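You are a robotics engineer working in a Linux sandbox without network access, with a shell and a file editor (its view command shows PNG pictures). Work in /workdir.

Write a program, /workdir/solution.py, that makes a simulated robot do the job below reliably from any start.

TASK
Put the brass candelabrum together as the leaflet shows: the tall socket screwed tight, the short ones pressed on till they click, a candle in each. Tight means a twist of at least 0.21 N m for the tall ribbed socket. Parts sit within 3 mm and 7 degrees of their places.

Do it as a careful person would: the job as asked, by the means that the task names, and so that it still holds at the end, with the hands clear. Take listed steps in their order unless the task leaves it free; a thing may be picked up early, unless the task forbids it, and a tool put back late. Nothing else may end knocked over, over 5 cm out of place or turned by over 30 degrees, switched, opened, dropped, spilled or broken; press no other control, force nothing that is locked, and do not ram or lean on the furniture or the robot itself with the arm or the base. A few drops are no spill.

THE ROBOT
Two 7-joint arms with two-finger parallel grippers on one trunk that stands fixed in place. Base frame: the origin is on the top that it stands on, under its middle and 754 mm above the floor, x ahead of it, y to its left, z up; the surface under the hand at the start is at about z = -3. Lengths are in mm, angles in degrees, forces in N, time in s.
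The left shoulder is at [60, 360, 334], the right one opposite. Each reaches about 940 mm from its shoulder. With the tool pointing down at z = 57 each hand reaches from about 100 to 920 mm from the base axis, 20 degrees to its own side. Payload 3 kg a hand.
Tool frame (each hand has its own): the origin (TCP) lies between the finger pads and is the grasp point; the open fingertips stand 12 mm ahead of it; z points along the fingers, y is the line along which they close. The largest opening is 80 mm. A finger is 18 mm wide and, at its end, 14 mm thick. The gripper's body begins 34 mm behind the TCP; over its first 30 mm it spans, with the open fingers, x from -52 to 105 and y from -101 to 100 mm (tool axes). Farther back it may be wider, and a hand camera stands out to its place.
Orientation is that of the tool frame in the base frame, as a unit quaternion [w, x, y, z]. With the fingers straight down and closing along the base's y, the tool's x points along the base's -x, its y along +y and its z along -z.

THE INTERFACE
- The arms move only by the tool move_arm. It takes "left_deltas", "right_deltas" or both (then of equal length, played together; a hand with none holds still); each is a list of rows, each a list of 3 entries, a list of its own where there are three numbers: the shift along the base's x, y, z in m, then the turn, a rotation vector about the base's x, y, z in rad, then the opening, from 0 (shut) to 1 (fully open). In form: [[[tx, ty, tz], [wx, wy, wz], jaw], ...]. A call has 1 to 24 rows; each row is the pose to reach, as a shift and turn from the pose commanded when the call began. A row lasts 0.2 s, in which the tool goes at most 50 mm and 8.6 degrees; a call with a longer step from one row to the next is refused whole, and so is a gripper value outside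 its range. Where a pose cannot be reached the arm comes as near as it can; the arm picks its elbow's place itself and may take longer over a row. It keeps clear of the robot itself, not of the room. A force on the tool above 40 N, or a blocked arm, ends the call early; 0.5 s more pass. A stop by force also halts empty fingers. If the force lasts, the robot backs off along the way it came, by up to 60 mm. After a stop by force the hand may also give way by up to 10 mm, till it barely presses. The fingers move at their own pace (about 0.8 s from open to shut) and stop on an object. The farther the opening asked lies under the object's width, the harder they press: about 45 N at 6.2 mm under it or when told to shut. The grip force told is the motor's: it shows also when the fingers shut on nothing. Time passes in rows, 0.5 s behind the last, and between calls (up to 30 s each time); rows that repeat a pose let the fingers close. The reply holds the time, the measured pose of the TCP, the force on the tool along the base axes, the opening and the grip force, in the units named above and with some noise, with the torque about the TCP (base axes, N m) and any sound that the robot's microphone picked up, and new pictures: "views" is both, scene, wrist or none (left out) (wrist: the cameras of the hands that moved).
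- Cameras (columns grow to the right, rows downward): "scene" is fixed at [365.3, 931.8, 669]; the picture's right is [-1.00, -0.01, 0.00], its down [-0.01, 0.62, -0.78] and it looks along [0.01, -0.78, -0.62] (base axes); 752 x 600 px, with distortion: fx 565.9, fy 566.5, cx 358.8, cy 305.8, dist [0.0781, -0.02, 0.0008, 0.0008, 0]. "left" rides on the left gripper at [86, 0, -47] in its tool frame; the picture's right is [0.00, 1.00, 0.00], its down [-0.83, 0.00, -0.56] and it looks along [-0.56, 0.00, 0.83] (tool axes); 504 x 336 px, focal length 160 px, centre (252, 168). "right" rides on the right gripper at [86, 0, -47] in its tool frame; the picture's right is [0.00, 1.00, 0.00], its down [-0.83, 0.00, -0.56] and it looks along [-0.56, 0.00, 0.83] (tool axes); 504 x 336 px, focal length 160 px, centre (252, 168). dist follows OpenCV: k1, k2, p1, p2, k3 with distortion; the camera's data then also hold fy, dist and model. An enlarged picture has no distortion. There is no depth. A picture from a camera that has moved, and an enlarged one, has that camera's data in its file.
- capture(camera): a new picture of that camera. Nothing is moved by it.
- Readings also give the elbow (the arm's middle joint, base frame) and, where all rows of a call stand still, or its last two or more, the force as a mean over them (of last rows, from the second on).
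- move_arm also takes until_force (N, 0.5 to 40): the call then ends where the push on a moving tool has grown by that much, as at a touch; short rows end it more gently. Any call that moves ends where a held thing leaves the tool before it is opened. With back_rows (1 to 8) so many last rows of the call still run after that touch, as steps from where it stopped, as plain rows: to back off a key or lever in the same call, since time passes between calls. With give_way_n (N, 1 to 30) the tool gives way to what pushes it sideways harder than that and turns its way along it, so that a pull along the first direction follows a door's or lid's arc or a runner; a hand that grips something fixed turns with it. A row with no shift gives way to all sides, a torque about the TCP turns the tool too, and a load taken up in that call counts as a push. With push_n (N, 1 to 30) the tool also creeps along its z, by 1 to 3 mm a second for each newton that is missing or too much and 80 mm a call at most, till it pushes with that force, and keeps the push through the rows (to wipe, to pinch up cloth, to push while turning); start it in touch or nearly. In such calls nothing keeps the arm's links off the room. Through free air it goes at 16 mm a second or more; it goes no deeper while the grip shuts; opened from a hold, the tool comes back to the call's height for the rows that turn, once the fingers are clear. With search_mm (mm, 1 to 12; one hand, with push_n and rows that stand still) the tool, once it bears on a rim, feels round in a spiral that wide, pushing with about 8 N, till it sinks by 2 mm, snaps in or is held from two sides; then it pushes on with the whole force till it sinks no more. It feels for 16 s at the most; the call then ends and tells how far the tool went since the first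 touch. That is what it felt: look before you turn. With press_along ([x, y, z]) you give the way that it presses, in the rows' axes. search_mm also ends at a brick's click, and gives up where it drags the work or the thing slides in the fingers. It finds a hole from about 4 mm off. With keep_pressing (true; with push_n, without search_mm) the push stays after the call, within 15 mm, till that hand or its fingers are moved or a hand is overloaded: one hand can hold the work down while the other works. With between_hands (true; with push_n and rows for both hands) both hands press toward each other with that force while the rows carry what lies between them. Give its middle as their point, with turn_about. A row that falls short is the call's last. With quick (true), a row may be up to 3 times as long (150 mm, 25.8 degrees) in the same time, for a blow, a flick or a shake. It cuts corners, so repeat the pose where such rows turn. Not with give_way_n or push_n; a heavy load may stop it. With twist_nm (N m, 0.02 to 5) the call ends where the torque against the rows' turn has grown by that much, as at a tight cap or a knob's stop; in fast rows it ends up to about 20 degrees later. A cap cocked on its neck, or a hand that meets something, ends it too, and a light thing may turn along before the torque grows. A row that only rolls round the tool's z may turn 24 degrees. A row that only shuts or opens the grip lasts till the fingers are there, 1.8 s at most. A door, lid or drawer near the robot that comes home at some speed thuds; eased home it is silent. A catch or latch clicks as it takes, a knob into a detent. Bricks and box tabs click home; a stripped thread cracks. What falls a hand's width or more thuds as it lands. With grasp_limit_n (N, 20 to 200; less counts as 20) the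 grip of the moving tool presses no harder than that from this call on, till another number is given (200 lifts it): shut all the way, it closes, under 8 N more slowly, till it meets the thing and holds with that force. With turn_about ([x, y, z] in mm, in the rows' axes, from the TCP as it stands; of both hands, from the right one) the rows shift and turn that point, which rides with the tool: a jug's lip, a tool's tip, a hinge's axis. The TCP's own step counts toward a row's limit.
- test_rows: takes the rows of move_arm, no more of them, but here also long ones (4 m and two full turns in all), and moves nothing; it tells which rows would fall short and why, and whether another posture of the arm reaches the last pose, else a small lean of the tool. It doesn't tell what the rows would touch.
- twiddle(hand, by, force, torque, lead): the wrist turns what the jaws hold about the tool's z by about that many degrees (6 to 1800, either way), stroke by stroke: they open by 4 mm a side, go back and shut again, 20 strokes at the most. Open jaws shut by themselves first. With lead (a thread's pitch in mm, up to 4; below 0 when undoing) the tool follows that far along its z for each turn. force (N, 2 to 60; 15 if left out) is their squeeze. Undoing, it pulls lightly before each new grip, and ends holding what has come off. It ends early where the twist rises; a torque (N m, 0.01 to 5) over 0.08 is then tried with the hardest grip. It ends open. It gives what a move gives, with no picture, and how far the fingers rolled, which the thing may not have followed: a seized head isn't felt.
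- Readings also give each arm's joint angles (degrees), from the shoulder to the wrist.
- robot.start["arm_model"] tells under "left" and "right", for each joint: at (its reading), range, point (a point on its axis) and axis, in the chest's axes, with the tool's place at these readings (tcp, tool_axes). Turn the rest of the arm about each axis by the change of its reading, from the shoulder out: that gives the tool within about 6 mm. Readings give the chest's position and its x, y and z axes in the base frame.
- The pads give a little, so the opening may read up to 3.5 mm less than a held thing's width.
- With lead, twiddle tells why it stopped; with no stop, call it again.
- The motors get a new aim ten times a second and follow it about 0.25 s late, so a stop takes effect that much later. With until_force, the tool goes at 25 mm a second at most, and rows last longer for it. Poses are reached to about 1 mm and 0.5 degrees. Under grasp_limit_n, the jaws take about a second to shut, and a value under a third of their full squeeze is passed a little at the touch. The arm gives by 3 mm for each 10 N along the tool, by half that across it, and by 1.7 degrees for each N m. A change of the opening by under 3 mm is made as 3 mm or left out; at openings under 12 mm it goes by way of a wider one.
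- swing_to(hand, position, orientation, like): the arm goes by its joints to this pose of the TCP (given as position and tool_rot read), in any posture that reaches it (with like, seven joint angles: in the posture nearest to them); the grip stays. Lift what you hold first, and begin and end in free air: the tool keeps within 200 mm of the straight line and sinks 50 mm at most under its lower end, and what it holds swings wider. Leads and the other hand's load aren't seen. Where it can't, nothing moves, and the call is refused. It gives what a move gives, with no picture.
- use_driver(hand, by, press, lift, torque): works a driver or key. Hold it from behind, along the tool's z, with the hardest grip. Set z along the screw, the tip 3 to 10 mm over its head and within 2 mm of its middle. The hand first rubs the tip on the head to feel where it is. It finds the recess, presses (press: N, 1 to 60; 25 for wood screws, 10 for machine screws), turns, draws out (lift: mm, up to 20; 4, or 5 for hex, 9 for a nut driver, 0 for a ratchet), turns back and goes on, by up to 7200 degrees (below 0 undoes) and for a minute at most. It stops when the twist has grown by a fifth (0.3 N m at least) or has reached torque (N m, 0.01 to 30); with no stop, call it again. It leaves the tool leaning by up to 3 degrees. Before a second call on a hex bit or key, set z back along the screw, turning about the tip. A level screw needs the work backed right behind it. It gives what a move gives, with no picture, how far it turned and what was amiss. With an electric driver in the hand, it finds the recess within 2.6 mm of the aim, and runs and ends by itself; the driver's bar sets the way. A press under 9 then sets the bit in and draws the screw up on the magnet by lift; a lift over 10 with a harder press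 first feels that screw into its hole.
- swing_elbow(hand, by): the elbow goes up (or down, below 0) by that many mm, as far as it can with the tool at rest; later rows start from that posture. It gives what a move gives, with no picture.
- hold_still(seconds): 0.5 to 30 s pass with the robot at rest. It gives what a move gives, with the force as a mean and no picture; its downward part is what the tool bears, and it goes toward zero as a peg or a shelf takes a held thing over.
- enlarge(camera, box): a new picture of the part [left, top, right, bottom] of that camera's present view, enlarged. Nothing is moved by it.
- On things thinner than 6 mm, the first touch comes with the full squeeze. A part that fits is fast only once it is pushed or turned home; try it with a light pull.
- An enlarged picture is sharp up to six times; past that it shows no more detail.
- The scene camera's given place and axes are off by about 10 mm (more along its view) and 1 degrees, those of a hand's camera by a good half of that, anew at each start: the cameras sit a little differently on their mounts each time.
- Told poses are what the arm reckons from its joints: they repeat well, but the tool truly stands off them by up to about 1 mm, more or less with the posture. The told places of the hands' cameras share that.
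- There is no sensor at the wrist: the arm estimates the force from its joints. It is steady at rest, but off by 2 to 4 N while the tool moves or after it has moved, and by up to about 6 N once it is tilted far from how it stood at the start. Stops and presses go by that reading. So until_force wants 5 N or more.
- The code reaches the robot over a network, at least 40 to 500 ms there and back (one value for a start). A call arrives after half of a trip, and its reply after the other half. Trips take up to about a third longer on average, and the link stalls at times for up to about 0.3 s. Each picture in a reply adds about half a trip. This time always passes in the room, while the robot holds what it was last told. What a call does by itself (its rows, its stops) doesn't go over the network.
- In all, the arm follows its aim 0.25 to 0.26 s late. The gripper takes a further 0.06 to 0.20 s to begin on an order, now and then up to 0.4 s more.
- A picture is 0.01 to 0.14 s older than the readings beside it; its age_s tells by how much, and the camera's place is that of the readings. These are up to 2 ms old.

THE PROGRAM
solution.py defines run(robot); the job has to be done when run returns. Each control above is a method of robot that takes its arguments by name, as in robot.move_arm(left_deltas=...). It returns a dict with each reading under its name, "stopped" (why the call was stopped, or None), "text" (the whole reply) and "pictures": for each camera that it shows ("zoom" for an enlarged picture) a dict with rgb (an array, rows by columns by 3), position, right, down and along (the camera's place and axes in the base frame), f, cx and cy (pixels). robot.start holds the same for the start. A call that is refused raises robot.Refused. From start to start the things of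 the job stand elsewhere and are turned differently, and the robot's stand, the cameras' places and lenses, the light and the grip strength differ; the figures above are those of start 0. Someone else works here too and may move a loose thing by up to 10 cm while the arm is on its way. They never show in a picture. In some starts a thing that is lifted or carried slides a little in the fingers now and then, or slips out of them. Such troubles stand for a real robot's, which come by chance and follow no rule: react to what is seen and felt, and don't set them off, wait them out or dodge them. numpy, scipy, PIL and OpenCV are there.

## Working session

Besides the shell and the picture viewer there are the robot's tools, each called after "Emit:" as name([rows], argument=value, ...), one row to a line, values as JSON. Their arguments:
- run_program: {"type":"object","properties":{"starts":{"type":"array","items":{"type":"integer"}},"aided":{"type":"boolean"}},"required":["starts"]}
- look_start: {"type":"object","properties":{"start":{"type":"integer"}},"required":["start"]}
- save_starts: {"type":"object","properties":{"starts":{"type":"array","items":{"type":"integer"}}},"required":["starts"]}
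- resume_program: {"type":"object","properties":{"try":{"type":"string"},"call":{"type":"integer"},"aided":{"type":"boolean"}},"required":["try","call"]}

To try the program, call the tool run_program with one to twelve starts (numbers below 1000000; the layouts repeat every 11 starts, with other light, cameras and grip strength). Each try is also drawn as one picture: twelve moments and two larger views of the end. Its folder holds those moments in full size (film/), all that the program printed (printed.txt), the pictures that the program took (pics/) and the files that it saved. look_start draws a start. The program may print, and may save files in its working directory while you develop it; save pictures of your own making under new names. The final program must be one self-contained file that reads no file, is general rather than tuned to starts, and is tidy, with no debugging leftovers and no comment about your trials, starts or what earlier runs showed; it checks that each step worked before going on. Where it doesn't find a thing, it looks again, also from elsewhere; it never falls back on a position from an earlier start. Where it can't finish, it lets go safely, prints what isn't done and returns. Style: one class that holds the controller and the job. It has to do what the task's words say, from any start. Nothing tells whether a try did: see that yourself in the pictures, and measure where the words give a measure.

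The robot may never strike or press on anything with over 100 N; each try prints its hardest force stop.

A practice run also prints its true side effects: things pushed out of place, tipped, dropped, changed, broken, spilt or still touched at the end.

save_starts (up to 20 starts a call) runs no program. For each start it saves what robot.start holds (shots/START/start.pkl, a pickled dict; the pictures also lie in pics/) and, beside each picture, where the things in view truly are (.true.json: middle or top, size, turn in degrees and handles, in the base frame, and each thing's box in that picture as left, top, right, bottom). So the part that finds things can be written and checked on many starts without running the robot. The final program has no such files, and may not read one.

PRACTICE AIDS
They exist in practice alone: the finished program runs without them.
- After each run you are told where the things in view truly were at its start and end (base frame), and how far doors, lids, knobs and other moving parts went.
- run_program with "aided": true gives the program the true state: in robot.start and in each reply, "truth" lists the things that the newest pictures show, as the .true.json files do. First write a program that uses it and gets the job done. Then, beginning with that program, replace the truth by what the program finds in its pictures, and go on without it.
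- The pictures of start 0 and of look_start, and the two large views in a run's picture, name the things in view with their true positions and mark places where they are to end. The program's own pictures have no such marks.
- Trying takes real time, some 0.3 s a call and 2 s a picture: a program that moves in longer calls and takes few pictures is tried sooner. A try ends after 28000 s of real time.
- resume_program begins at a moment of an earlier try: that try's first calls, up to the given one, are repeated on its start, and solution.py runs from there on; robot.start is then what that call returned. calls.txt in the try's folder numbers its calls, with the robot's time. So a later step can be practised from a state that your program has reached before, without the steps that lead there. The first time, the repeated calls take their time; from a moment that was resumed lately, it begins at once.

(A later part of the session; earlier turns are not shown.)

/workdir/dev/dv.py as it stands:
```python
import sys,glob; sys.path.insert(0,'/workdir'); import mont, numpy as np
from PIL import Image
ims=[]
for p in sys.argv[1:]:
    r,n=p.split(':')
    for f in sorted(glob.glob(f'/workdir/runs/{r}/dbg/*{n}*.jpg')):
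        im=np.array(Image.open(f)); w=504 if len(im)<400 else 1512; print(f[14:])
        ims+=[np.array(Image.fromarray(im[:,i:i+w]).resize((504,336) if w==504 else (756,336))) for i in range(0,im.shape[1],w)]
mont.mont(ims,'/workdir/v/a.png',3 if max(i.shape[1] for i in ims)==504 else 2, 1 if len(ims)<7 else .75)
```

```bash
cd /workdir && grep -B4 "TROUBLE" runs/014_start8/log.txt | cut -c1-260; grep -A400 "TROUBLE" runs/014_start8/log.txt | grep "identify\|gone" | cut -c1-150; echo; grep "test" runs/014_start2/log.txt | cut -c1-230 | awk 'NR%40==1'; grep -c test runs/014_start*/log.txt; awk -F'[][ ]' '$2>=339 && $2<=555' runs/014_start2/log.txt | grep -v test | cut -c1-200 | head -14; grep -h "grip\|^.*end \[" runs/014_start8/log.txt | cut -c1-100
```

```text
[80 t110 c56]   . move_ar l 1  [274.6, 542.1, 102.0] F [2.6, 1.4, 0.0] T [-0.15, 0.17, 0.0] o 40.0 0.0 [ -6   5 -35 153   6  58   0] 
[81 t112 c56]   . move_ar l 7 {'until_force': 8} [262.9, 531.6, 79.7] F [1.0, 2.3, -0.4] T [-0.34, 0.18, 0.14] o 40.0 0.0 [ -6   7 -34 156   8  53  -3] 
[82 t114 c56]   . move_ar l 3  [263.0, 531.6, 79.8] F [1.1, 1.9, -0.2] T [-0.34, 0.2, 0.15] o 31.4 32.2 [ -6   7 -34 156   8  53  -3] 
[83 t115 c56]   . move_ar l 3  [262.4, 531.3, 100.0] F [0.7, 0.9, -2.2] T [-0.06, 0.21, 0.04] o 0.0 24.9 [ -6   3 -35 156   4  57   0] {'stopped': 'stopped in row 3 (left hand): the held thing left the tool'}
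[83 t115 c56] TROUBLE the column slipped out of the hand
--
[228 t316 c65]   . move_ar l 3  [202.7, 531.0, 26.1] F [1.5, 2.1, -0.1] T [-0.21, 0.16, 0.15] o 36.6 31.7 [-25  15 -20 162   6  40  -7] 
[229 t317 c65]   . move_ar l 3  [202.6, 530.6, 46.3] F [1.4, 1.4, -4.9] T [-0.32, 0.27, -0.08] o 36.6 31.9 [-24  10 -22 163   3  43  -5] 
[229 t317 c65] bring 2.9 [263.39 107.9  147.87] [-0.24  0.52 -0.82] [-0.35  0.74  0.57]
[231 t321 c65]   . move_ar l 19  [360.6, 251.4, 181.8] F [3.4, 0.7, -1.0] T [-0.04, 0.36, 0.2] o 0.0 15.4 [ 12  -4  12 146  -6  72 -11] {'stopped': 'stopped in row 14 (left hand): the held thing left the tool', 'heard': 'thud'}
[231 t321 c65] TROUBLE the ball slipped out of the hand
--
[517 t817 c101] bring 4.2 [405.5  362.34  33.11] [-0.5   0.5  -0.71] [-0.5   0.5   0.71]
[518 t819 c101]   . swing_e r 0 {'by': 200} [226.6, 286.3, 43.0] F [-0.5, -1.8, 0.4] T [0.06, -0.16, -0.31] o 42.7 32.1 [  60   55   13   78   14   68 -168] {'right hand out of reach, approached as far as the arm can': 'row 1'}
[520 t825 c101]   . move_ar r 24  [260.2, 306.1, 154.7] F [1.0, -0.1, -0.7] T [-0.12, 0.01, -0.16] o 42.7 31.4 [ 63  44   4  80  31  70 -96] 
[521 t830 c101]   . move_ar r 24  [363.9, 327.7, 97.4] F [1.9, 1.5, -0.5] T [0.01, -0.03, -0.07] o 0.0 25.5 [ 65  53 -10  78  65  59  54] {'stopped': 'stopped in row 24 (right hand): the held thing left the tool'}
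[521 t830 c101] TROUBLE the pan slipped out of the hand
[108 t130 c58] identify [256.4  531.3   16.83] column 0.74 [260.91 530.42  43.71] [-0.  0.  1.]
[256 t334 c66] identify [354.6  296.4   16.83] ball 0.76 [362.49 290.37  24.17] [ 0. -0.  1.]
[549 t855 c102] identify [318.9  363.7   16.83] pan 0.61 [322.95 363.13  13.63] [-0. -0.  1.]

[340 t550 c79]   . test {'right hand would fall short': "row 14, 15 (row 14: the arm would meet the robot's body; short by 8.0 mm and 0.0 degrees; no clear posture reaches the last pose from here; it does with the tool turne
[380 t550 c80]   . test {'right hand would fall short': "row 17 (row 17: the arm would meet the robot's body; short by 33.0 mm and 0.0 degrees; no clear posture reaches the last pose from here; it does with the tool turned b
[420 t550 c81]   . test {'right hand would fall short': "row 14, 15, 16 (row 14: the arm would meet the robot's body; short by 10.0 mm and 0.0 degrees; no clear posture reaches the last pose from here; it does with the tool 
[460 t550 c82]   . test {'right hand would fall short': "row 20, 21 (row 20: the arm would meet the robot's body; short by 12.0 mm and 0.0 degrees; no clear posture reaches the last pose from here; it does with the tool turn
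[500 t550 c84]   . test {'right hand would fall short': "row 14, 15, 16 (row 14: the arm would meet the robot's body; short by 10.0 mm and 0.0 degrees; no clear posture reaches the last pose from here; it does with the tool 
runs/014_start2/log.txt:182
runs/014_start5/log.txt:0
runs/014_start8/log.txt:0
[339 t550 c77]   . move_ar r 3  [233.1, 91.0, 287.5] F [0.5, 0.8, -1.9] T [-0.15, -0.05, 0.09] o 38.1 0.0 [ 37  -9  32 135   6  53 -95] 
[339 t550 c77] pegs [ 0.46 -0.7   0.32  0.    0.   -0.9 ]
[339 t550 c77] pegs [-0.03 -0.37 -0.58 -0.    0.    0.16]
[339 t550 c77] ===== pan
[339 t550 c78] plan pan right 8.7 [213.77 321.53  20.47] z [-0.42 -0.   -0.91] x [-0.91  0.    0.42] lean 25 to [142.95 134.68 110.56] [ 0. -0.  1.]
[380 t550 c80] plan pan right 8.9 [213.73 321.86  20.47] z [-0.41 -0.11 -0.91] x [-0.88 -0.23  0.42] lean 25 to [142.95 134.68 110.56] [ 0. -0.  1.]
[431 t550 c81] plan pan right 8.9 [213.77 321.53  21.57] z [-0.42 -0.   -0.91] x [-0.91  0.    0.42] lean 25 to [142.95 134.68 110.56] [ 0. -0.  1.]
[472 t550 c83] plan pan right 9.2 [213.73 321.86  21.57] z [-0.41 -0.11 -0.91] x [-0.88 -0.23  0.42] lean 25 to [142.95 134.68 110.56] [ 0. -0.  1.]
[521 t550 c84] plan pan right 9.6 [213.77 321.53  20.47] z [-0.42 -0.   -0.91] x [ 0.91 -0.   -0.42] lean 25 to [142.95 134.68 110.56] [ 0. -0.  1.]
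[523 t574 c85]   . move_ar r 12  [243.7, 372.5, 82.6] F [0.7, -1.1, 0.9] T [-0.01, 0.1, 0.08] o 52.1 0.1 [  55   67   30   56   -4   69 -109] 
[525 t576 c85]   . move_ar r 6  [222.8, 320.5, 40.7] F [-0.6, -0.1, 0.0] T [-0.02, -0.03, -0.02] o 52.1 0.1 [  49   60   30   80   -4   55 -110] 
[526 t576 c85] refit 0.76 [ 0.22  0.03 -0.18] [-0. -0.  1.]
[527 t577 c85]   . move_ar r 1  [223.4, 321.7, 40.6] F [-0.9, -1.2, 0.2] T [0.13, -0.14, -0.04] o 52.1 0.1 [  49   60   30   79   -4   56 -110] 
[528 t579 c85]   . move_ar r 6 {'until_force': 8} [213.4, 322.0, 20.3] F [1.7, -1.8, 1.7] T [0.22, 0.11, 0.12] o 52.1 0.1 [  50   62   30   79   -4   54 -110] 
[130 t162 c60] grip [0.9  0.86 0.59] [ 0.33 -0.41  0.17  0.09  0.26  0.06]
[136 t182 c60] end [-0.36  0.12 -0.29 -0.06 -0.15 -0.04]
[169 t228 c61] grip [0.7  0.66 0.45] [ 0.46 -0.15 -0.39  0.03  0.42 -0.07]
[173 t237 c62] end [ 1.2  -0.24 -1.59  0.09 -0.24  0.05]
[207 t283 c63] grip [0.7  0.66 0.66] [-0.34  0.14 -0.69  0.26 -0.49  0.19]
[210 t291 c63] end [ 0.23 -0.07 -0.96 -0.02 -0.05 -0.01]
[282 t377 c68] grip [0.88 0.84 0.84] [ 0.26  0.35 -0.77 -0.    0.04  0.  ]
[285 t386 c68] end [ 0.43  0.07  0.57  0.24  0.18 -0.14]
[315 t417 c71] grip [0.9  0.85 0.86] [-1.02  1.1   0.64 -0.15 -0.48  0.04]
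[318 t422 c71] end [ 0.39  0.77 12.49 -0.02  0.27 -0.16]
[331 t432 c71] grip [0.85 0.81 0.56] [ 0.2  -0.13 -0.21  0.06 -0.04 -0.02]
[334 t437 c71] end [-0.22  0.3  -0.24 -0.09  0.36  0.08]
[379 t517 c83] grip [0.91 0.87 0.87] [-0.16 -0.07  0.31  0.22 -0.06 -0.22]
[408 t560 c84] grip [0.81 0.77 0.58] [ 0.67  0.05 -1.04 -0.12 -0.05  0.  ]
[411 t565 c84] end [ 0.16 -0.2   6.06  0.02  0.14  0.42]
[458 t724 c86] grip [0.87 0.83 0.83] [-0.57 -0.12  0.25 -0.01 -0.51 -0.01]
[461 t730 c86] end [-0.16  0.35  0.91  0.02 -0.33 -0.08]
[493 t766 c88] grip [0.88 0.49 0.83] [-0.55 -0.14  0.33  0.01 -0.51  0.  ]
[496 t772 c88] end [-0.   -0.26  0.01  0.28 -0.25  0.03]
[574 t895 c104] grip [0.87 0.83 0.83] [-0.07  0.07 -0.92 -0.13 -0.2  -0.  ]
[577 t901 c104] end [-0.24  0.38  1.23  0.18 -0.19 -0.11]
[603 t945 c115] grip [0.96 0.91 0.91] [-0.34  0.04  0.71  0.03 -0.3   0.03]
[631 t989 c116] grip [0.89 0.85 0.86] [-1.22  0.29  0.59  0.07 -0.36  0.  ]
[634 t994 c117] end [-0.26 -0.07 -0.    0.05  0.09 -0.3 ]
[670 t1050 c118] grip [0.92 0.88 0.88] [-0.92 -0.26  0.36  0.05 -0.1  -0.07]
[673 t1054 c118] end [-0.14  0.45  8.84 -0.32 -0.35 -0.09]
[686 t1066 c119] grip [0.92 0.89 0.88] [ 0.22  0.33  0.18  0.03  0.03 -0.04]
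[689 t1071 c119] end [-0.32 -0.08  5.49 -0.06 -0.03  0.02]
```

```bash
cd /workdir && awk -F'[][ ]' '($2>=305 && $2<=343)||($2>=657 && $2<=690)' runs/014_start8/log.txt | grep -v "  \. " | cut -c1-140; grep -h "check" runs/014_start*/log.txt | cut -c1-170 | awk '{$1="";$2="";$3="";print}' | sed 's/check \[\([0-9.]*\) \([0-9.]*\) \([0-9.]*\)[^]]*\]/\1 \2 \3/' | paste - - ; python3 dev/dv.py 014_start8:0315 014_start8:0670
```

```text
[315 t417 c71] grip [0.9  0.85 0.86] [-1.02  1.1   0.64 -0.15 -0.48  0.04]
[315 t417 c71] aim 0.78 [ 0.77 -0.31  0.04]
[315 t417 c71] aim 0.80 [ 0.22 -0.59  0.02]
[317 t420 c71] off [ 0.39  0.57 16.79  0.12 -0.21  0.16]
[318 t422 c71] end [ 0.39  0.77 12.49 -0.02  0.27 -0.16]
[319 t423 c71] bring 1.2 [263.92 111.13 175.99] [-0.23 -0.1  -0.97] [ 0.88  0.41 -0.25]
[331 t432 c71] grip [0.85 0.81 0.56] [ 0.2  -0.13 -0.21  0.06 -0.04 -0.02]
[331 t432 c71] aim 0.83 [ 0.9  -0.13  0.29]
[331 t432 c71] aim 0.85 [ 0.54 -0.33  0.31]
[333 t435 c71] off [-0.02 -0.3  15.36 -0.   -0.1  -0.05]
[334 t437 c71] end [-0.22  0.3  -0.24 -0.09  0.36  0.08]
[343 t445 c72] check [0.84 0.84 0.44 0.41] [ 0.52 -0.1  -0.    0.04 -0.12  0.  ]
[343 t445 c72] ===== tall socket
[343 t445 c77] plan tall socket left 28.6 [252.92 -67.43  27.81] z [-0.26 -0.   -0.97] x [-0.97 -0.02  0.26] lean 180 to [404.56 515.12  25.
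[657 t1032 c118] bring 5.9 [166.84 138.3  149.8 ] [ 0.24  0.75 -0.62] [-0.19 -0.59 -0.79]
[670 t1050 c118] grip [0.92 0.88 0.88] [-0.92 -0.26  0.36  0.05 -0.1  -0.07]
[670 t1050 c118] aim 0.70 [0.51 0.65 0.51]
[670 t1050 c118] aim 0.82 [ 0.33 -0.09  0.07]
[672 t1052 c118] off [-1.04  0.35 13.24 -0.24 -0.29 -0.05]
[673 t1054 c118] end [-0.14  0.45  8.84 -0.32 -0.35 -0.09]
[674 t1055 c118] bring 5.0 [166.31 137.64 149.3 ] [ 0.24  0.75 -0.62] [-0.19 -0.59 -0.79]
[686 t1066 c119] grip [0.92 0.89 0.88] [ 0.22  0.33  0.18  0.03  0.03 -0.04]
[686 t1066 c119] aim 0.70 [0.6  1.06 0.59]
[686 t1066 c119] aim 0.79 [0.46 0.35 0.13]
[688 t1069 c119] off [-0.52 -0.28 13.69  0.09 -0.05  0.03]
[689 t1071 c119] end [-0.32 -0.08  5.49 -0.06 -0.03  0.02]
   0.76 0.76 0.76 [ 0.39 -0.93 -0.02 -0.06 -0.07 0. ]	   0.64 0.64 0.4 [ 0.37 -0.21 0.12 -0.24 0.14 -0.89]
   0.63 0.64 0.33 [ 0.39 -0.09 -0.23 0.14 0.23 0.14]	   0.84 0.84 0.3 [-0.52 0.44 0.54 -0.24 0.08 0. ]
   0.76 0.76 0.39 [ 0.23 0.38 -0.08 0.12 -0.26 -0. ]	   0.71 0.72 0.36 [ 0.47 -0.09 0.24 0.03 0.2 0. ]
   0.75 0.75 0.39 [ 0.15 -0.07 0.03 -0.07 0.1 -0. ]	   0.81 0.81 0.39 [ 0.06 -0.6 0.29 -0.17 0.34 0. ]
   0.81 0.81 0.51 [-0.49 -0.18 0.14 0.09 0.52 -0. ]	   0.76 0.76 0.5 [ 0.02 0.26 0.68 -0.05 -0.14 -0. ]
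   0.81 0.81 0.8 [-0.33 -1.13 0.17 -0.08 -0.04 -0. ]	   0.64 0.64 0.49 [-0.38 0.51 -1.06 -0.26 0.27 0.03]
   0.69 0.69 0.69 [-0.27 -0.23 0.77 0.16 0.07 0.31]	   0.81 0.81 0.43 [-0.22 -0.22 0.82 0.44 -0.54 0. ]
   0.8 0.8 0.37 [ 0.51 -0.07 0.59 0.25 0.05 0. ]	   0.75 0.75 0.38 [-0.53 0.36 -0.63 0.08 0.11 -0. ]
   0.8 0.8 0.37 [-0.96 0.69 -0.83 0.1 -0.14 -0. ]	   0.85 0.85 0.84 [ 0.34 -0.95 0.62 -0.28 0.2 -0. ]
   0.8 0.8 0.37 [-0.36 -0.42 -0.17 -0.24 0.12 0. ]	   0.77 0.77 0.77 [-0.02 -0.07 0.4 -0.02 0.01 -0. ]
   0.62 0.62 0.32 [ 0.24 -0.18 -0.3 0.33 0.02 2.36]	   0.7 0.7 0.67 [-0.13 -0.55 0. 0.19 -0.19 0.26]
   0.88 0.88 0.34 [ 0.5 0.1 -0.2 0.19 0.15 0. ]	   0.84 0.84 0.44 [ 0.52 -0.1 -0. 0.04 -0.12 0. ]
   0.79 0.79 0.35 [ 0.46 -0.48 -0.41 0. 0.12 0. ]	   0.86 0.86 0.66 [-0.14 -0.1 -0.21 -0.14 0.42 -0. ]
   0.79 0.79 0.38 [ 0.44 -0.22 -0.34 -0.12 -0.26 -0. ]	   0.79 0.79 0.4 [-0.27 -0.43 0.1 -0.19 -0.15 -0. ]
   0.75 0.75 0.39 [ 0.56 0.14 0.39 0.39 -0.25 0. ]	
014_start8/dbg/0315_027_grip_pan.jpg
014_start8/dbg/0315_028_aim_pan.jpg
014_start8/dbg/0670_061_grip_short_socket.jpg
014_start8/dbg/0670_062_aim_short_socket.jpg
```

View /workdir/v/a.png

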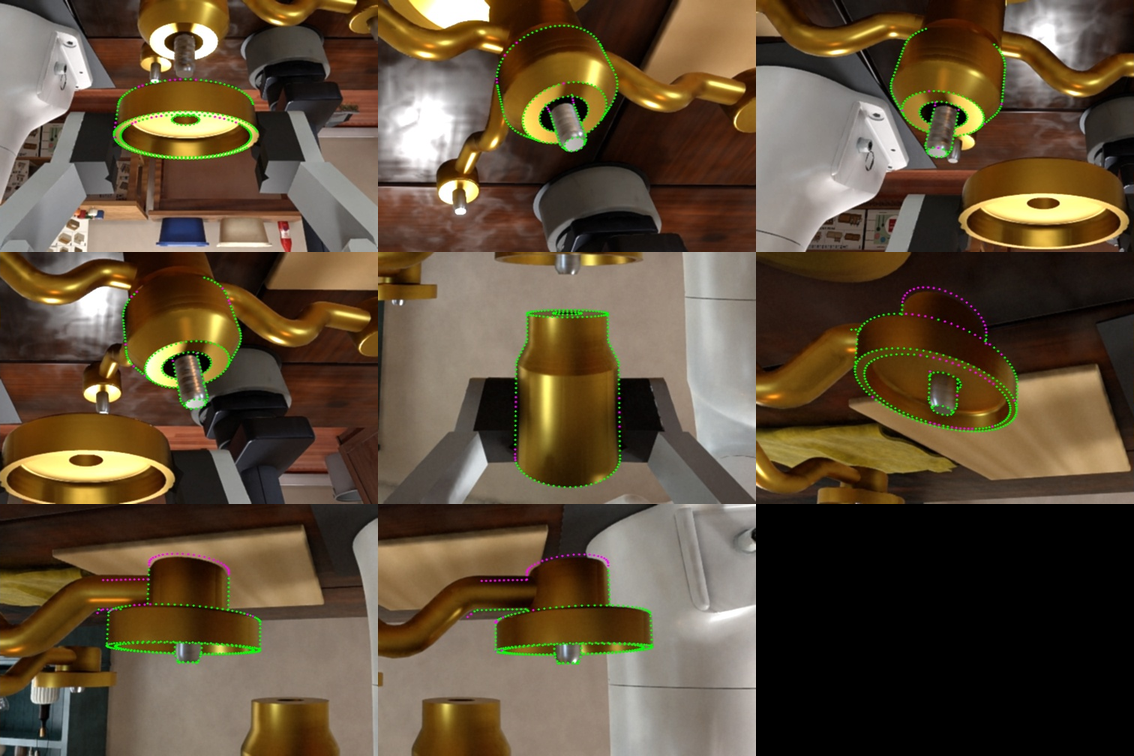

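```bash
cd /workdir; ls; wc -l src/*.py; cat build.py; cat dev/dbg.py
```

```text
build.py
dev
mont.py
pics
runs
shots
solution.py
src
start0
v
   89 src/a_head.py
  176 src/b_shapes.py
  207 src/c_vision.py
   84 src/d_arms.py
   57 src/e_job.py
  179 src/f_control.py
   43 src/g_seeing.py
   52 src/h_survey.py
   91 src/i_search.py
  195 src/j_hands.py
  231 src/k_job.py
 1404 total
import glob,sys,re
s=''.join(open(f).read() for f in sorted(glob.glob('/workdir/src/[a-y]_*.py'))).rstrip()+'\n'
open('/workdir/dev/sol.py','w').write(s+'\n\ndef log(*a): print(*a)\ndef show(*a,**k): pass\nsave=show\n')
if sys.argv[1:]:
    for extra in sys.argv[1:]: s+='\n\n'+open(extra).read()
else: s=re.sub(r'.*#D\n','',s)
open('/workdir/solution.py','w').write(s)
import pickle, time, os, sys, traceback
np.set_printoptions(precision=2, suppress=True, linewidth=250, legacy="1.25")
_L = open('log.txt', 'w'); _N = [0, 0.0, 0]
def log(*a): print('[%d t%.0f c%.0f]' % (_N[0], _N[1], time.process_time()), *a, file=_L, flush=True)
def bare(v): return Record(**{k: x for k, x in vars(v).items() if k not in ('arm', 'fields', 'blinds')}, hand=v.arm.name, blinds=[(b.kind, b.pose) for b in v.blinds])
def show(tag, views, group, others=(), within=None):
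    os.makedirs('dbg', exist_ok=True); ims = []
    for view in views:
        im = np.clip(view.rgb * 1.3, 0, 255).astype(np.uint8)
        for it in group:
            s = scan_edges(it, view, list(others) + list(group), 1.0, within)
            if not s: continue
            u, v, _ = project(view, s.points)
            for a, b, c in zip(u, v, support(s)): cv2.circle(im, (int(a * 16), int(b * 16)), 14, (0, 255, 0) if c > .4 else (255, 0, 255), -1, cv2.LINE_AA, 4)
        ims.append(im)
    if not ims: return
    h = max(i.shape[0] for i in ims); _N[2] += 1
    name = 'dbg/%04d_%03d_%s' % (_N[0], _N[2], tag.replace(' ', '_'))
    cv2.imwrite(name + '.jpg', np.hstack([np.pad(i, ((0, h - len(i)), (0, 0), (0, 0))) for i in ims])[..., ::-1])
    if h < 400: pickle.dump(dict(views=[Record(**dict(vars(bare(v)), rgb=cv2.imencode('.jpg', v.rgb, [1, 97])[1])) for v in views], group=[(t.kind, t.pose) for t in group], others=[(t.kind, t.pose) for t in others], within=within), open(name + '.pkl', 'wb'))
class Spy:
    def __init__(s, r): s.r = r; s.start = r.start; s.Refused = r.Refused; s.truth = r.start.get('truth')
    def __getattr__(s, name):
        def f(**k):
            try: r = getattr(s.r, name)(**k)
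            except s.Refused as e: log('REFUSED', name, e); raise
            finally: _N[0] += 1
            _N[1] = r.get('time_s', _N[1])
            e = {a: str(b).split('; the commanded')[0].replace('the force on the tool changed by as much as was asked', 'touch') for a, b in r.items() if not a.startswith(('left_', 'right_', 'chest')) and a not in ('text', 'truth', 'pictures', 'time_s') and not a.startswith('stopped in') and 'times;' not in a and 'allow' not in a and b is not None}
            h = k.get('hand') or ('left' if 'left_deltas' in k else 'right')
            if h + '_position' in r:
                rows = k.get(h + '_deltas', [])
                log('  .', name[:7], h[0], len(rows), {a: b for a, b in k.items() if 'deltas' not in a and a != 'hand'} or '', r[h + '_position'], 'F', r[h + '_force'], 'T', r[h + '_ft_torque'], 'o', r[h + '_opening'], r[h + '_grasp_force'], np.round(r[h + '_joint angles']).astype(int), e or '')
            elif name == 'test_rows' and any('short' in a for a in e): log('  . test', str(e)[:200])
            return r
        return f
log({k: v for k, v in os.environ.items() if 'THREADS' in k})
def save(a, tag):
    os.makedirs('state', exist_ok=True); log('=====', tag)
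    pickle.dump({k: v for k, v in vars(a).items() if k != 'robot'}, open('state/%04d.pkl' % _N[0], 'wb'))
def restore(robot, pattern):
    import glob
    j = np.r_[robot.start['left_joint angles'], robot.start['right_joint angles']]
    S = [(f, pickle.load(open(f, 'rb'))) for f in glob.glob('/workdir/runs/%s.pkl' % pattern)]
    f, d = min(S, key=lambda s: np.abs(np.r_[s[1]['arms'][0].joints, s[1]['arms'][1].joints] - j).sum())
    a = Assembler.__new__(Assembler); vars(a).update(d); a.robot = Spy(robot); a.read(robot.start); log('restored', f); _N[0] = int(f[-8:-4])
    for i in a.things(): i.form = SHAPES[i.kind]
    return a
```

```bash
cd /workdir; cat src/a_*.py src/b_*.py
```

```text
"""Puts the brass candelabrum together with two arms and their hand cameras.

Lengths are in mm, angles in degrees, forces in N; poses are 4 x 4 matrices in the base frame.
"""
from contextlib import suppress
from functools import lru_cache
from itertools import product
from types import SimpleNamespace as Record

import cv2
import numpy as np
from scipy import ndimage
from scipy.spatial.transform import Rotation

cv2.setNumThreads(1)

# ---------------------------------------------------------------------------------- geometry

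X, Y, Z = np.eye(3)


def unit(v):
    return v / np.maximum(np.linalg.norm(v, axis=-1, keepdims=True), 1e-9)


def frame(place=(0, 0, 0), axes=np.eye(3)):
    pose = np.eye(4)
    pose[:3, :3], pose[:3, 3] = axes, place
    return pose


def turn(axis, angle):
    return frame(axes=Rotation.from_rotvec(np.radians(angle) * axis).as_matrix())


def inverse(pose):
    return np.linalg.inv(pose)


def carry(pose, points):
    return points @ pose[:3, :3].T + pose[:3, 3]


def pointing(place, yaw, tilt):
    """A tool pose with the fingers down, turned by yaw and tilted so that its camera rises."""
    return frame(place) @ turn(Z, yaw) @ turn(Y, 180 + tilt)


def shifted(pose, by):
    return frame(by) @ pose


def nudged(pose, twist):
    """The pose after a shift and a turn (rotation vector) about its own origin, in base axes."""
    return frame(pose[:3, 3] + twist[:3], Rotation.from_rotvec(twist[3:]).as_matrix() @ pose[:3, :3])


def twist_between(a, b):
    rotation = Rotation.from_matrix(b[..., :3, :3] @ np.swapaxes(a[..., :3, :3], -1, -2))
    return np.concatenate([b[..., :3, 3] - a[..., :3, 3], rotation.as_rotvec()], -1)


def line(a, b, step, angle=4):
    """Poses from a (left out) straight to b, in steps no longer and turns no wider than given."""
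    twist = twist_between(a, b)
    count = int(max(np.linalg.norm(twist[:3]) / step, np.degrees(np.linalg.norm(twist[3:])) / angle)) + 1
    return [nudged(a, twist * (i + 1) / count) for i in range(count)]


def angle_between(a, b):
    return np.degrees(np.arccos(np.clip(np.sum(unit(a) * unit(b), -1), -1, 1)))


def heading(v):
    return np.degrees(np.arctan2(v[1], v[0]))


def spaced(a, b, step):
    """Points from a to b, each in the middle of a piece at most step long."""
    count = max(1, int(np.ceil(np.linalg.norm(np.subtract(b, a)) / step)))
    return a + np.outer((np.arange(count) + 0.5) / count, np.subtract(b, a))


def lattice(reach, step):
    """Offsets in steps that fill a box reaching so far either way along x, y and z."""
    ranges = (np.arange(-int(r / step), int(r / step) + 1) * float(step) for r in reach)
    return np.stack(np.meshgrid(*ranges, indexing="ij"), -1).reshape(-1, 3)


# ------------------------------------------------------------------------------------ shapes
# A thing's own frame stands in the middle of its underside, with z up.


def box(low, high, pose=np.eye(4)):
    low, high = np.array(low, float), np.array(high, float)
    return pose @ frame((low + high) / 2), np.abs(high - low) / 2


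def shape(*profiles, at=None, boxes=(), rods=(), lines=()):
    """Turned bodies (radius, height pairs, standing at x = at), boxes, round rods and drawn lines."""
    lathes = [(x * X, tuple(profile)) for x, profile in zip(at or [0] * len(profiles), profiles)]
    extremes = [o + (s * r, s * r, z) for o, profile in lathes for r, z in profile for s in (-1, 1)]
    extremes += [carry(pose, half * s) for pose, half in boxes for s in product((-1, 1), repeat=3)]
    extremes += [end + s * radius for *ends, radius in rods for end in ends for s in (-1, 1)]
    extremes += [end for ends in lines for end in ends]
    low, high = np.min(extremes, 0), np.max(extremes, 0)
    return Record(lathes=lathes, boxes=boxes, rods=rods, lines=np.array(lines), middle=(low + high) / 2,
                  half=(high - low) / 2, height=high[2], radius=high[1])


TUBE = np.array([(16, 0, 8), (27, 0, 8.5), (41, 0, 21), (48, 0, 23.3), (55, 0, 21), (70, 0, 8.5), (88, 0, 8)])
SQUARE_HOLE = np.array([(5.3, 5.3, 16), (-5.3, 5.3, 16), (-5.3, -5.3, 16), (5.3, -5.3, 16)])
BOSS = [(0, 0), (11.9, 0), (11.9, 16), (3.9, 16), (3.9, 27), (2.85, 29.5), (0, 29.5)]
NECK = [(0, 13), (4.25, 13), (4.25, 0), (12, 0), (12, 8), (15, 14)]
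CANDLE = [(0, 0), (10.35, 0), (10.35, 88), (3, 100), (0, 100)]
RACK_HOLES = (-104, -52, 0, 52, 104)
RACK = box((-130, -20, 20), (130, 20, 23))
SHAPES = {
    "foot": shape([(0, 0), (74.6, 0), (74.6, 9.7), (63, 14), (31, 20), (21.8, 30), (0, 30)],
                  [(0, 149), (4.9, 149), (3.9, 158), (3.9, 173.3), (3, 175), (0, 175)],
                  boxes=[box((-5, -5, 30), (5, 5, 150))]),
    "column": shape([(7.6, 0), (18.8, 0), (18.8, 5), (12.8, 9), (17.4, 23), (17.4, 35), (10.9, 60.5), (16, 65),
                     (16, 70), (7.6, 70), (7.6, 0)]),
    "arm": shape([(5.3, 0), (16, 0), (16, 16), (5.3, 16)], BOSS, BOSS, at=(0, -100, 100),
                 rods=[(a * (s, 1, 1), b * (s, 1, 1), 4.5) for a, b in zip(TUBE, TUBE[1:]) for s in (-1, 1)],
                 lines=list(zip(SQUARE_HOLE, np.roll(SQUARE_HOLE, 1, 0)))),
    "ball": shape([(7.6, 0), (13, 0), (18.4, 7.4), (18.4, 22.6), (13, 30), (7.6, 30), (7.6, 0)]),
    "pan": shape([(4.45, 0), (22, 0), (22, 9), (20, 9), (20, 3), (4.45, 3), (4.45, 0)]),
    "tall socket": shape(NECK + [(16.6, 14), (16.6, 30), (15, 30), (15, 56), (12.1, 56), (11, 52), (11, 34), (0, 34)]),
    "short socket": shape(NECK + [(15, 40), (12.1, 40), (11, 36), (11, 18), (0, 18)]),
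    "candle": shape(CANDLE),
    "tray": shape(boxes=[box((-134.6, -134.6, 0), (134.6, 134.6, 10))]),
    "rack": shape(boxes=[RACK, box((-130, -20, 0), (-120, 20, 20)), box((120, -20, 0), (130, 20, 20))]),
    "full rack": shape(*[CANDLE] * 5, at=RACK_HOLES, boxes=[RACK]),
    "leaflet": shape(boxes=[box((0, -210, 0), (2, 210, 297), turn(Y, 31))]),
    "leaflet room": shape(boxes=[box((-4, -215, 0), (150, 215, 312), turn(Y, 28.5))]),
    "table": shape(boxes=[box((-500, -1200, -60), (1300, 1200, 0))]),
    "clutter": shape(boxes=[box((-600, -300, 0), (600, 300, 310))]),
    "arm base": shape([(0, 0), (78, 0), (78, 45), (64, 140), (64, 334), (0, 334)],
                      boxes=[box((-155, -97, 0), (40, 97, 55))]),
    "post": shape([(0, 0), (57, 0), (57, 50), (46, 85), (0, 85)], boxes=[box((-135, -34, 78), (77, 34, 111))],
                  rods=[(107 * Z, 900 * Z - 200 * X, 25)]),
    "finger": shape(boxes=[box((-9.5, 0, -5.5), (9.5, 15, 12)), box((-10.5, 11, -36), (10.5, 27, -20)),
                           box((-10, 3, -32), (10, 12, -7), turn(X, 30)), box((-16, -45, -90), (16, 100, -33))]),
    "finger edges": shape(lines=[((8.8, 0.5, -5.5), (8.8, 8.5, -5.5)), ((-8.8, 0.5, -5.4), (-8.8, 7.5, -5.4)),
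                                 ((8.8, 9.1, -5.5), (8.8, 9.4, 7.5)), ((8.7, 14.2, -5.5), (8.7, 14.2, 7.5)),
                                 ((8, 8.1, -5.5), (-8.8, 8.1, -5.5)), ((8.7, 15.6, -5.6), (9.3, 25.4, -22)),
                                 ((8.7, 8.3, -5.7), (9.3, 17.5, -22.2))]),
}


@lru_cache(None)
def distance_table(profile):
    """Signed distances to a profile, in cells of 0.25 mm that reach 40 mm beyond it."""
    points = np.array(profile, float)
    solid = np.zeros((int(points[:, 1].max() + 80) * 4, int(points[:, 0].max() + 40) * 4), np.uint8)
    cv2.fillPoly(solid, [np.round((points + (0, 40)) * 4).astype(np.int32)], 1)
    outside, inside = (cv2.distanceTransform(m, cv2.DIST_L2, cv2.DIST_MASK_PRECISE) for m in (1 - solid, solid))
    return (outside - np.maximum(inside - 1, 0)) / 4


def rod_distance(points, a, b):
    along = np.clip((points - a) @ (b - a) / max((b - a) @ (b - a), 1e-9), 0, 1)
    return np.linalg.norm(points - a - along[..., None] * (b - a), axis=-1)


def distance(form, points):
    """Signed distance from points (in its own frame) to a shape."""
    nearest = np.full(points.shape[:-1], np.inf)
    for origin, profile in form.lathes:
        table, p = distance_table(profile), points - origin
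        out, up = np.hypot(p[..., 0], p[..., 1]) * 4, (p[..., 2] + 40) * 4
        column, row = np.minimum(out, table.shape[1] - 1), np.clip(up, 0, table.shape[0] - 1)
        beyond = np.hypot(out - column, up - row) / 5
        nearest = np.minimum(nearest, table[(row + 0.5).astype(int), (column + 0.5).astype(int)] + beyond)
    for pose, half in form.boxes:
        out = np.abs((points - pose[:3, 3]) @ pose[:3, :3]) - half
        nearest = np.minimum(nearest, np.linalg.norm(np.maximum(out, 0), axis=-1) + np.minimum(out.max(-1), 0))
    for a, b, radius in form.rods:
        nearest = np.minimum(nearest, rod_distance(points, a, b) - radius)
    return nearest


def lathe_edges(profile, eye, step):
    """Rims and outlines that a turned body may show to an eye, as runs of (points, tangents)."""
    corners = np.array(profile, float)
    along = unit(np.diff(corners, axis=0))
    normals = along[:, ::-1] * (1, -1)
    away, bearing = max(np.hypot(eye[0], eye[1]), 1e-6), np.arctan2(eye[1], eye[0])
    for i, ((r, z), normal) in enumerate(zip(corners, normals)):
        if i or profile[0] == profile[-1]:
            angles = np.linspace(-np.pi, np.pi, max(10, int(2 * np.pi * r / step)), endpoint=False)
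            before, after = (n[0] * (away * np.cos(angles) - r) + n[1] * (eye[2] - z) > 0
                             for n in (normals[i - 1], normal))
            sharp, convex = normals[i - 1] @ normal < 0.77, along[i - 1] @ normal > 0
            if convex:
                angles = angles[before | after if sharp else before ^ after] + bearing
                c, s = np.cos(angles), np.sin(angles)
                yield np.c_[r * c, r * s, z + 0 * c], np.c_[-s, c, 0 * c]
        if normal[0] > 0.05:
            cosine = (r - normal[1] * (eye[2] - z) / normal[0]) / away
            for side in (-1, 1) if abs(cosine) < 1 else ():
                angle = bearing + side * np.arccos(cosine)
                plane = np.array([(np.cos(angle), np.sin(angle), 0), Z])
                yield straight_edge(corners[i] @ plane, corners[i + 1] @ plane, step)


def straight_edge(a, b, step):
    points = spaced(a, b, step)
    return points, np.tile(unit(np.subtract(b, a)), (len(points), 1))


def edges(form, eye, step):
    """Points and tangents of all edges of a shape for an eye, hidden or not, in the shape's frame."""
    runs = [(p + origin, t) for origin, profile in form.lathes for p, t in lathe_edges(profile, eye - origin, step)]
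    runs += [straight_edge(a, b, step) for a, b in form.lines]
    for a, b, radius in form.rods:
        aside = radius * unit(np.cross(b - a, eye - a))
        runs += [straight_edge(a + s * aside, b + s * aside, step) for s in (-1, 1)]
    for (pose, half), axis, signs in product(form.boxes, range(3), product((-1, 1), repeat=2)):
        ends = [carry(pose, half * np.roll((s, *signs), axis)) for s in (-1, 1)]
        if np.max((eye - ends[0]) @ pose[:3, :3] * np.roll((0, *signs), axis)) > 0:
            runs.append(straight_edge(*ends, step))
    return tuple(np.concatenate(part) for part in zip(*runs))


def thing(kind, pose):
    return Record(key=object(), kind=kind, form=SHAPES[kind], pose=pose)


def middle(item):
    return carry(item.pose, item.form.middle)


def room(points, things, enough=100.0):
    """Distance from each point to the nearest of the things, or enough where it is more."""
    flat = points.reshape(-1, 3)
    limit = np.broadcast_to(enough, points.shape[:-1]).ravel()
    nearest = limit.astype(float)
    for item in things:
        centre, extent = middle(item), np.abs(item.pose[:3, :3]) @ item.form.half
        near = np.flatnonzero(np.abs(flat[:, 1] - centre[1]) < extent[1] + limit)
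        near = near[(np.abs(flat[near] - centre) - extent).max(1) < limit[near]]
        if len(near):
            nearest[near] = np.minimum(nearest[near], distance(item.form, carry(inverse(item.pose), flat[near])))
    return nearest.reshape(points.shape[:-1])


def hidden(points, eye, things):
    """Which of the points have one of the things between them and the eye."""
    covered = np.zeros(len(points), bool)
    rays, lengths = unit(eye - points), np.linalg.norm(eye - points, axis=1)
    for item in things:
        start = (points - item.pose[:3, 3]) @ item.pose[:3, :3]
        way = rays @ item.pose[:3, :3] + 1e-9
        low, high = ((item.form.middle + s * item.form.half - start) / way for s in (-1, 1))
        near = np.maximum(np.minimum(low, high).max(1), 1.0)
        far = np.minimum(np.maximum(low, high).min(1), lengths)
        test = np.flatnonzero((far > near) & ~covered)
        if len(test):
            steps = np.linspace(near[test], far[test], 28, axis=1)
            covered[test] = distance(item.form, start[test, None] + steps[..., None] * way[test, None]).min(1) < -0.3
    return covered
```

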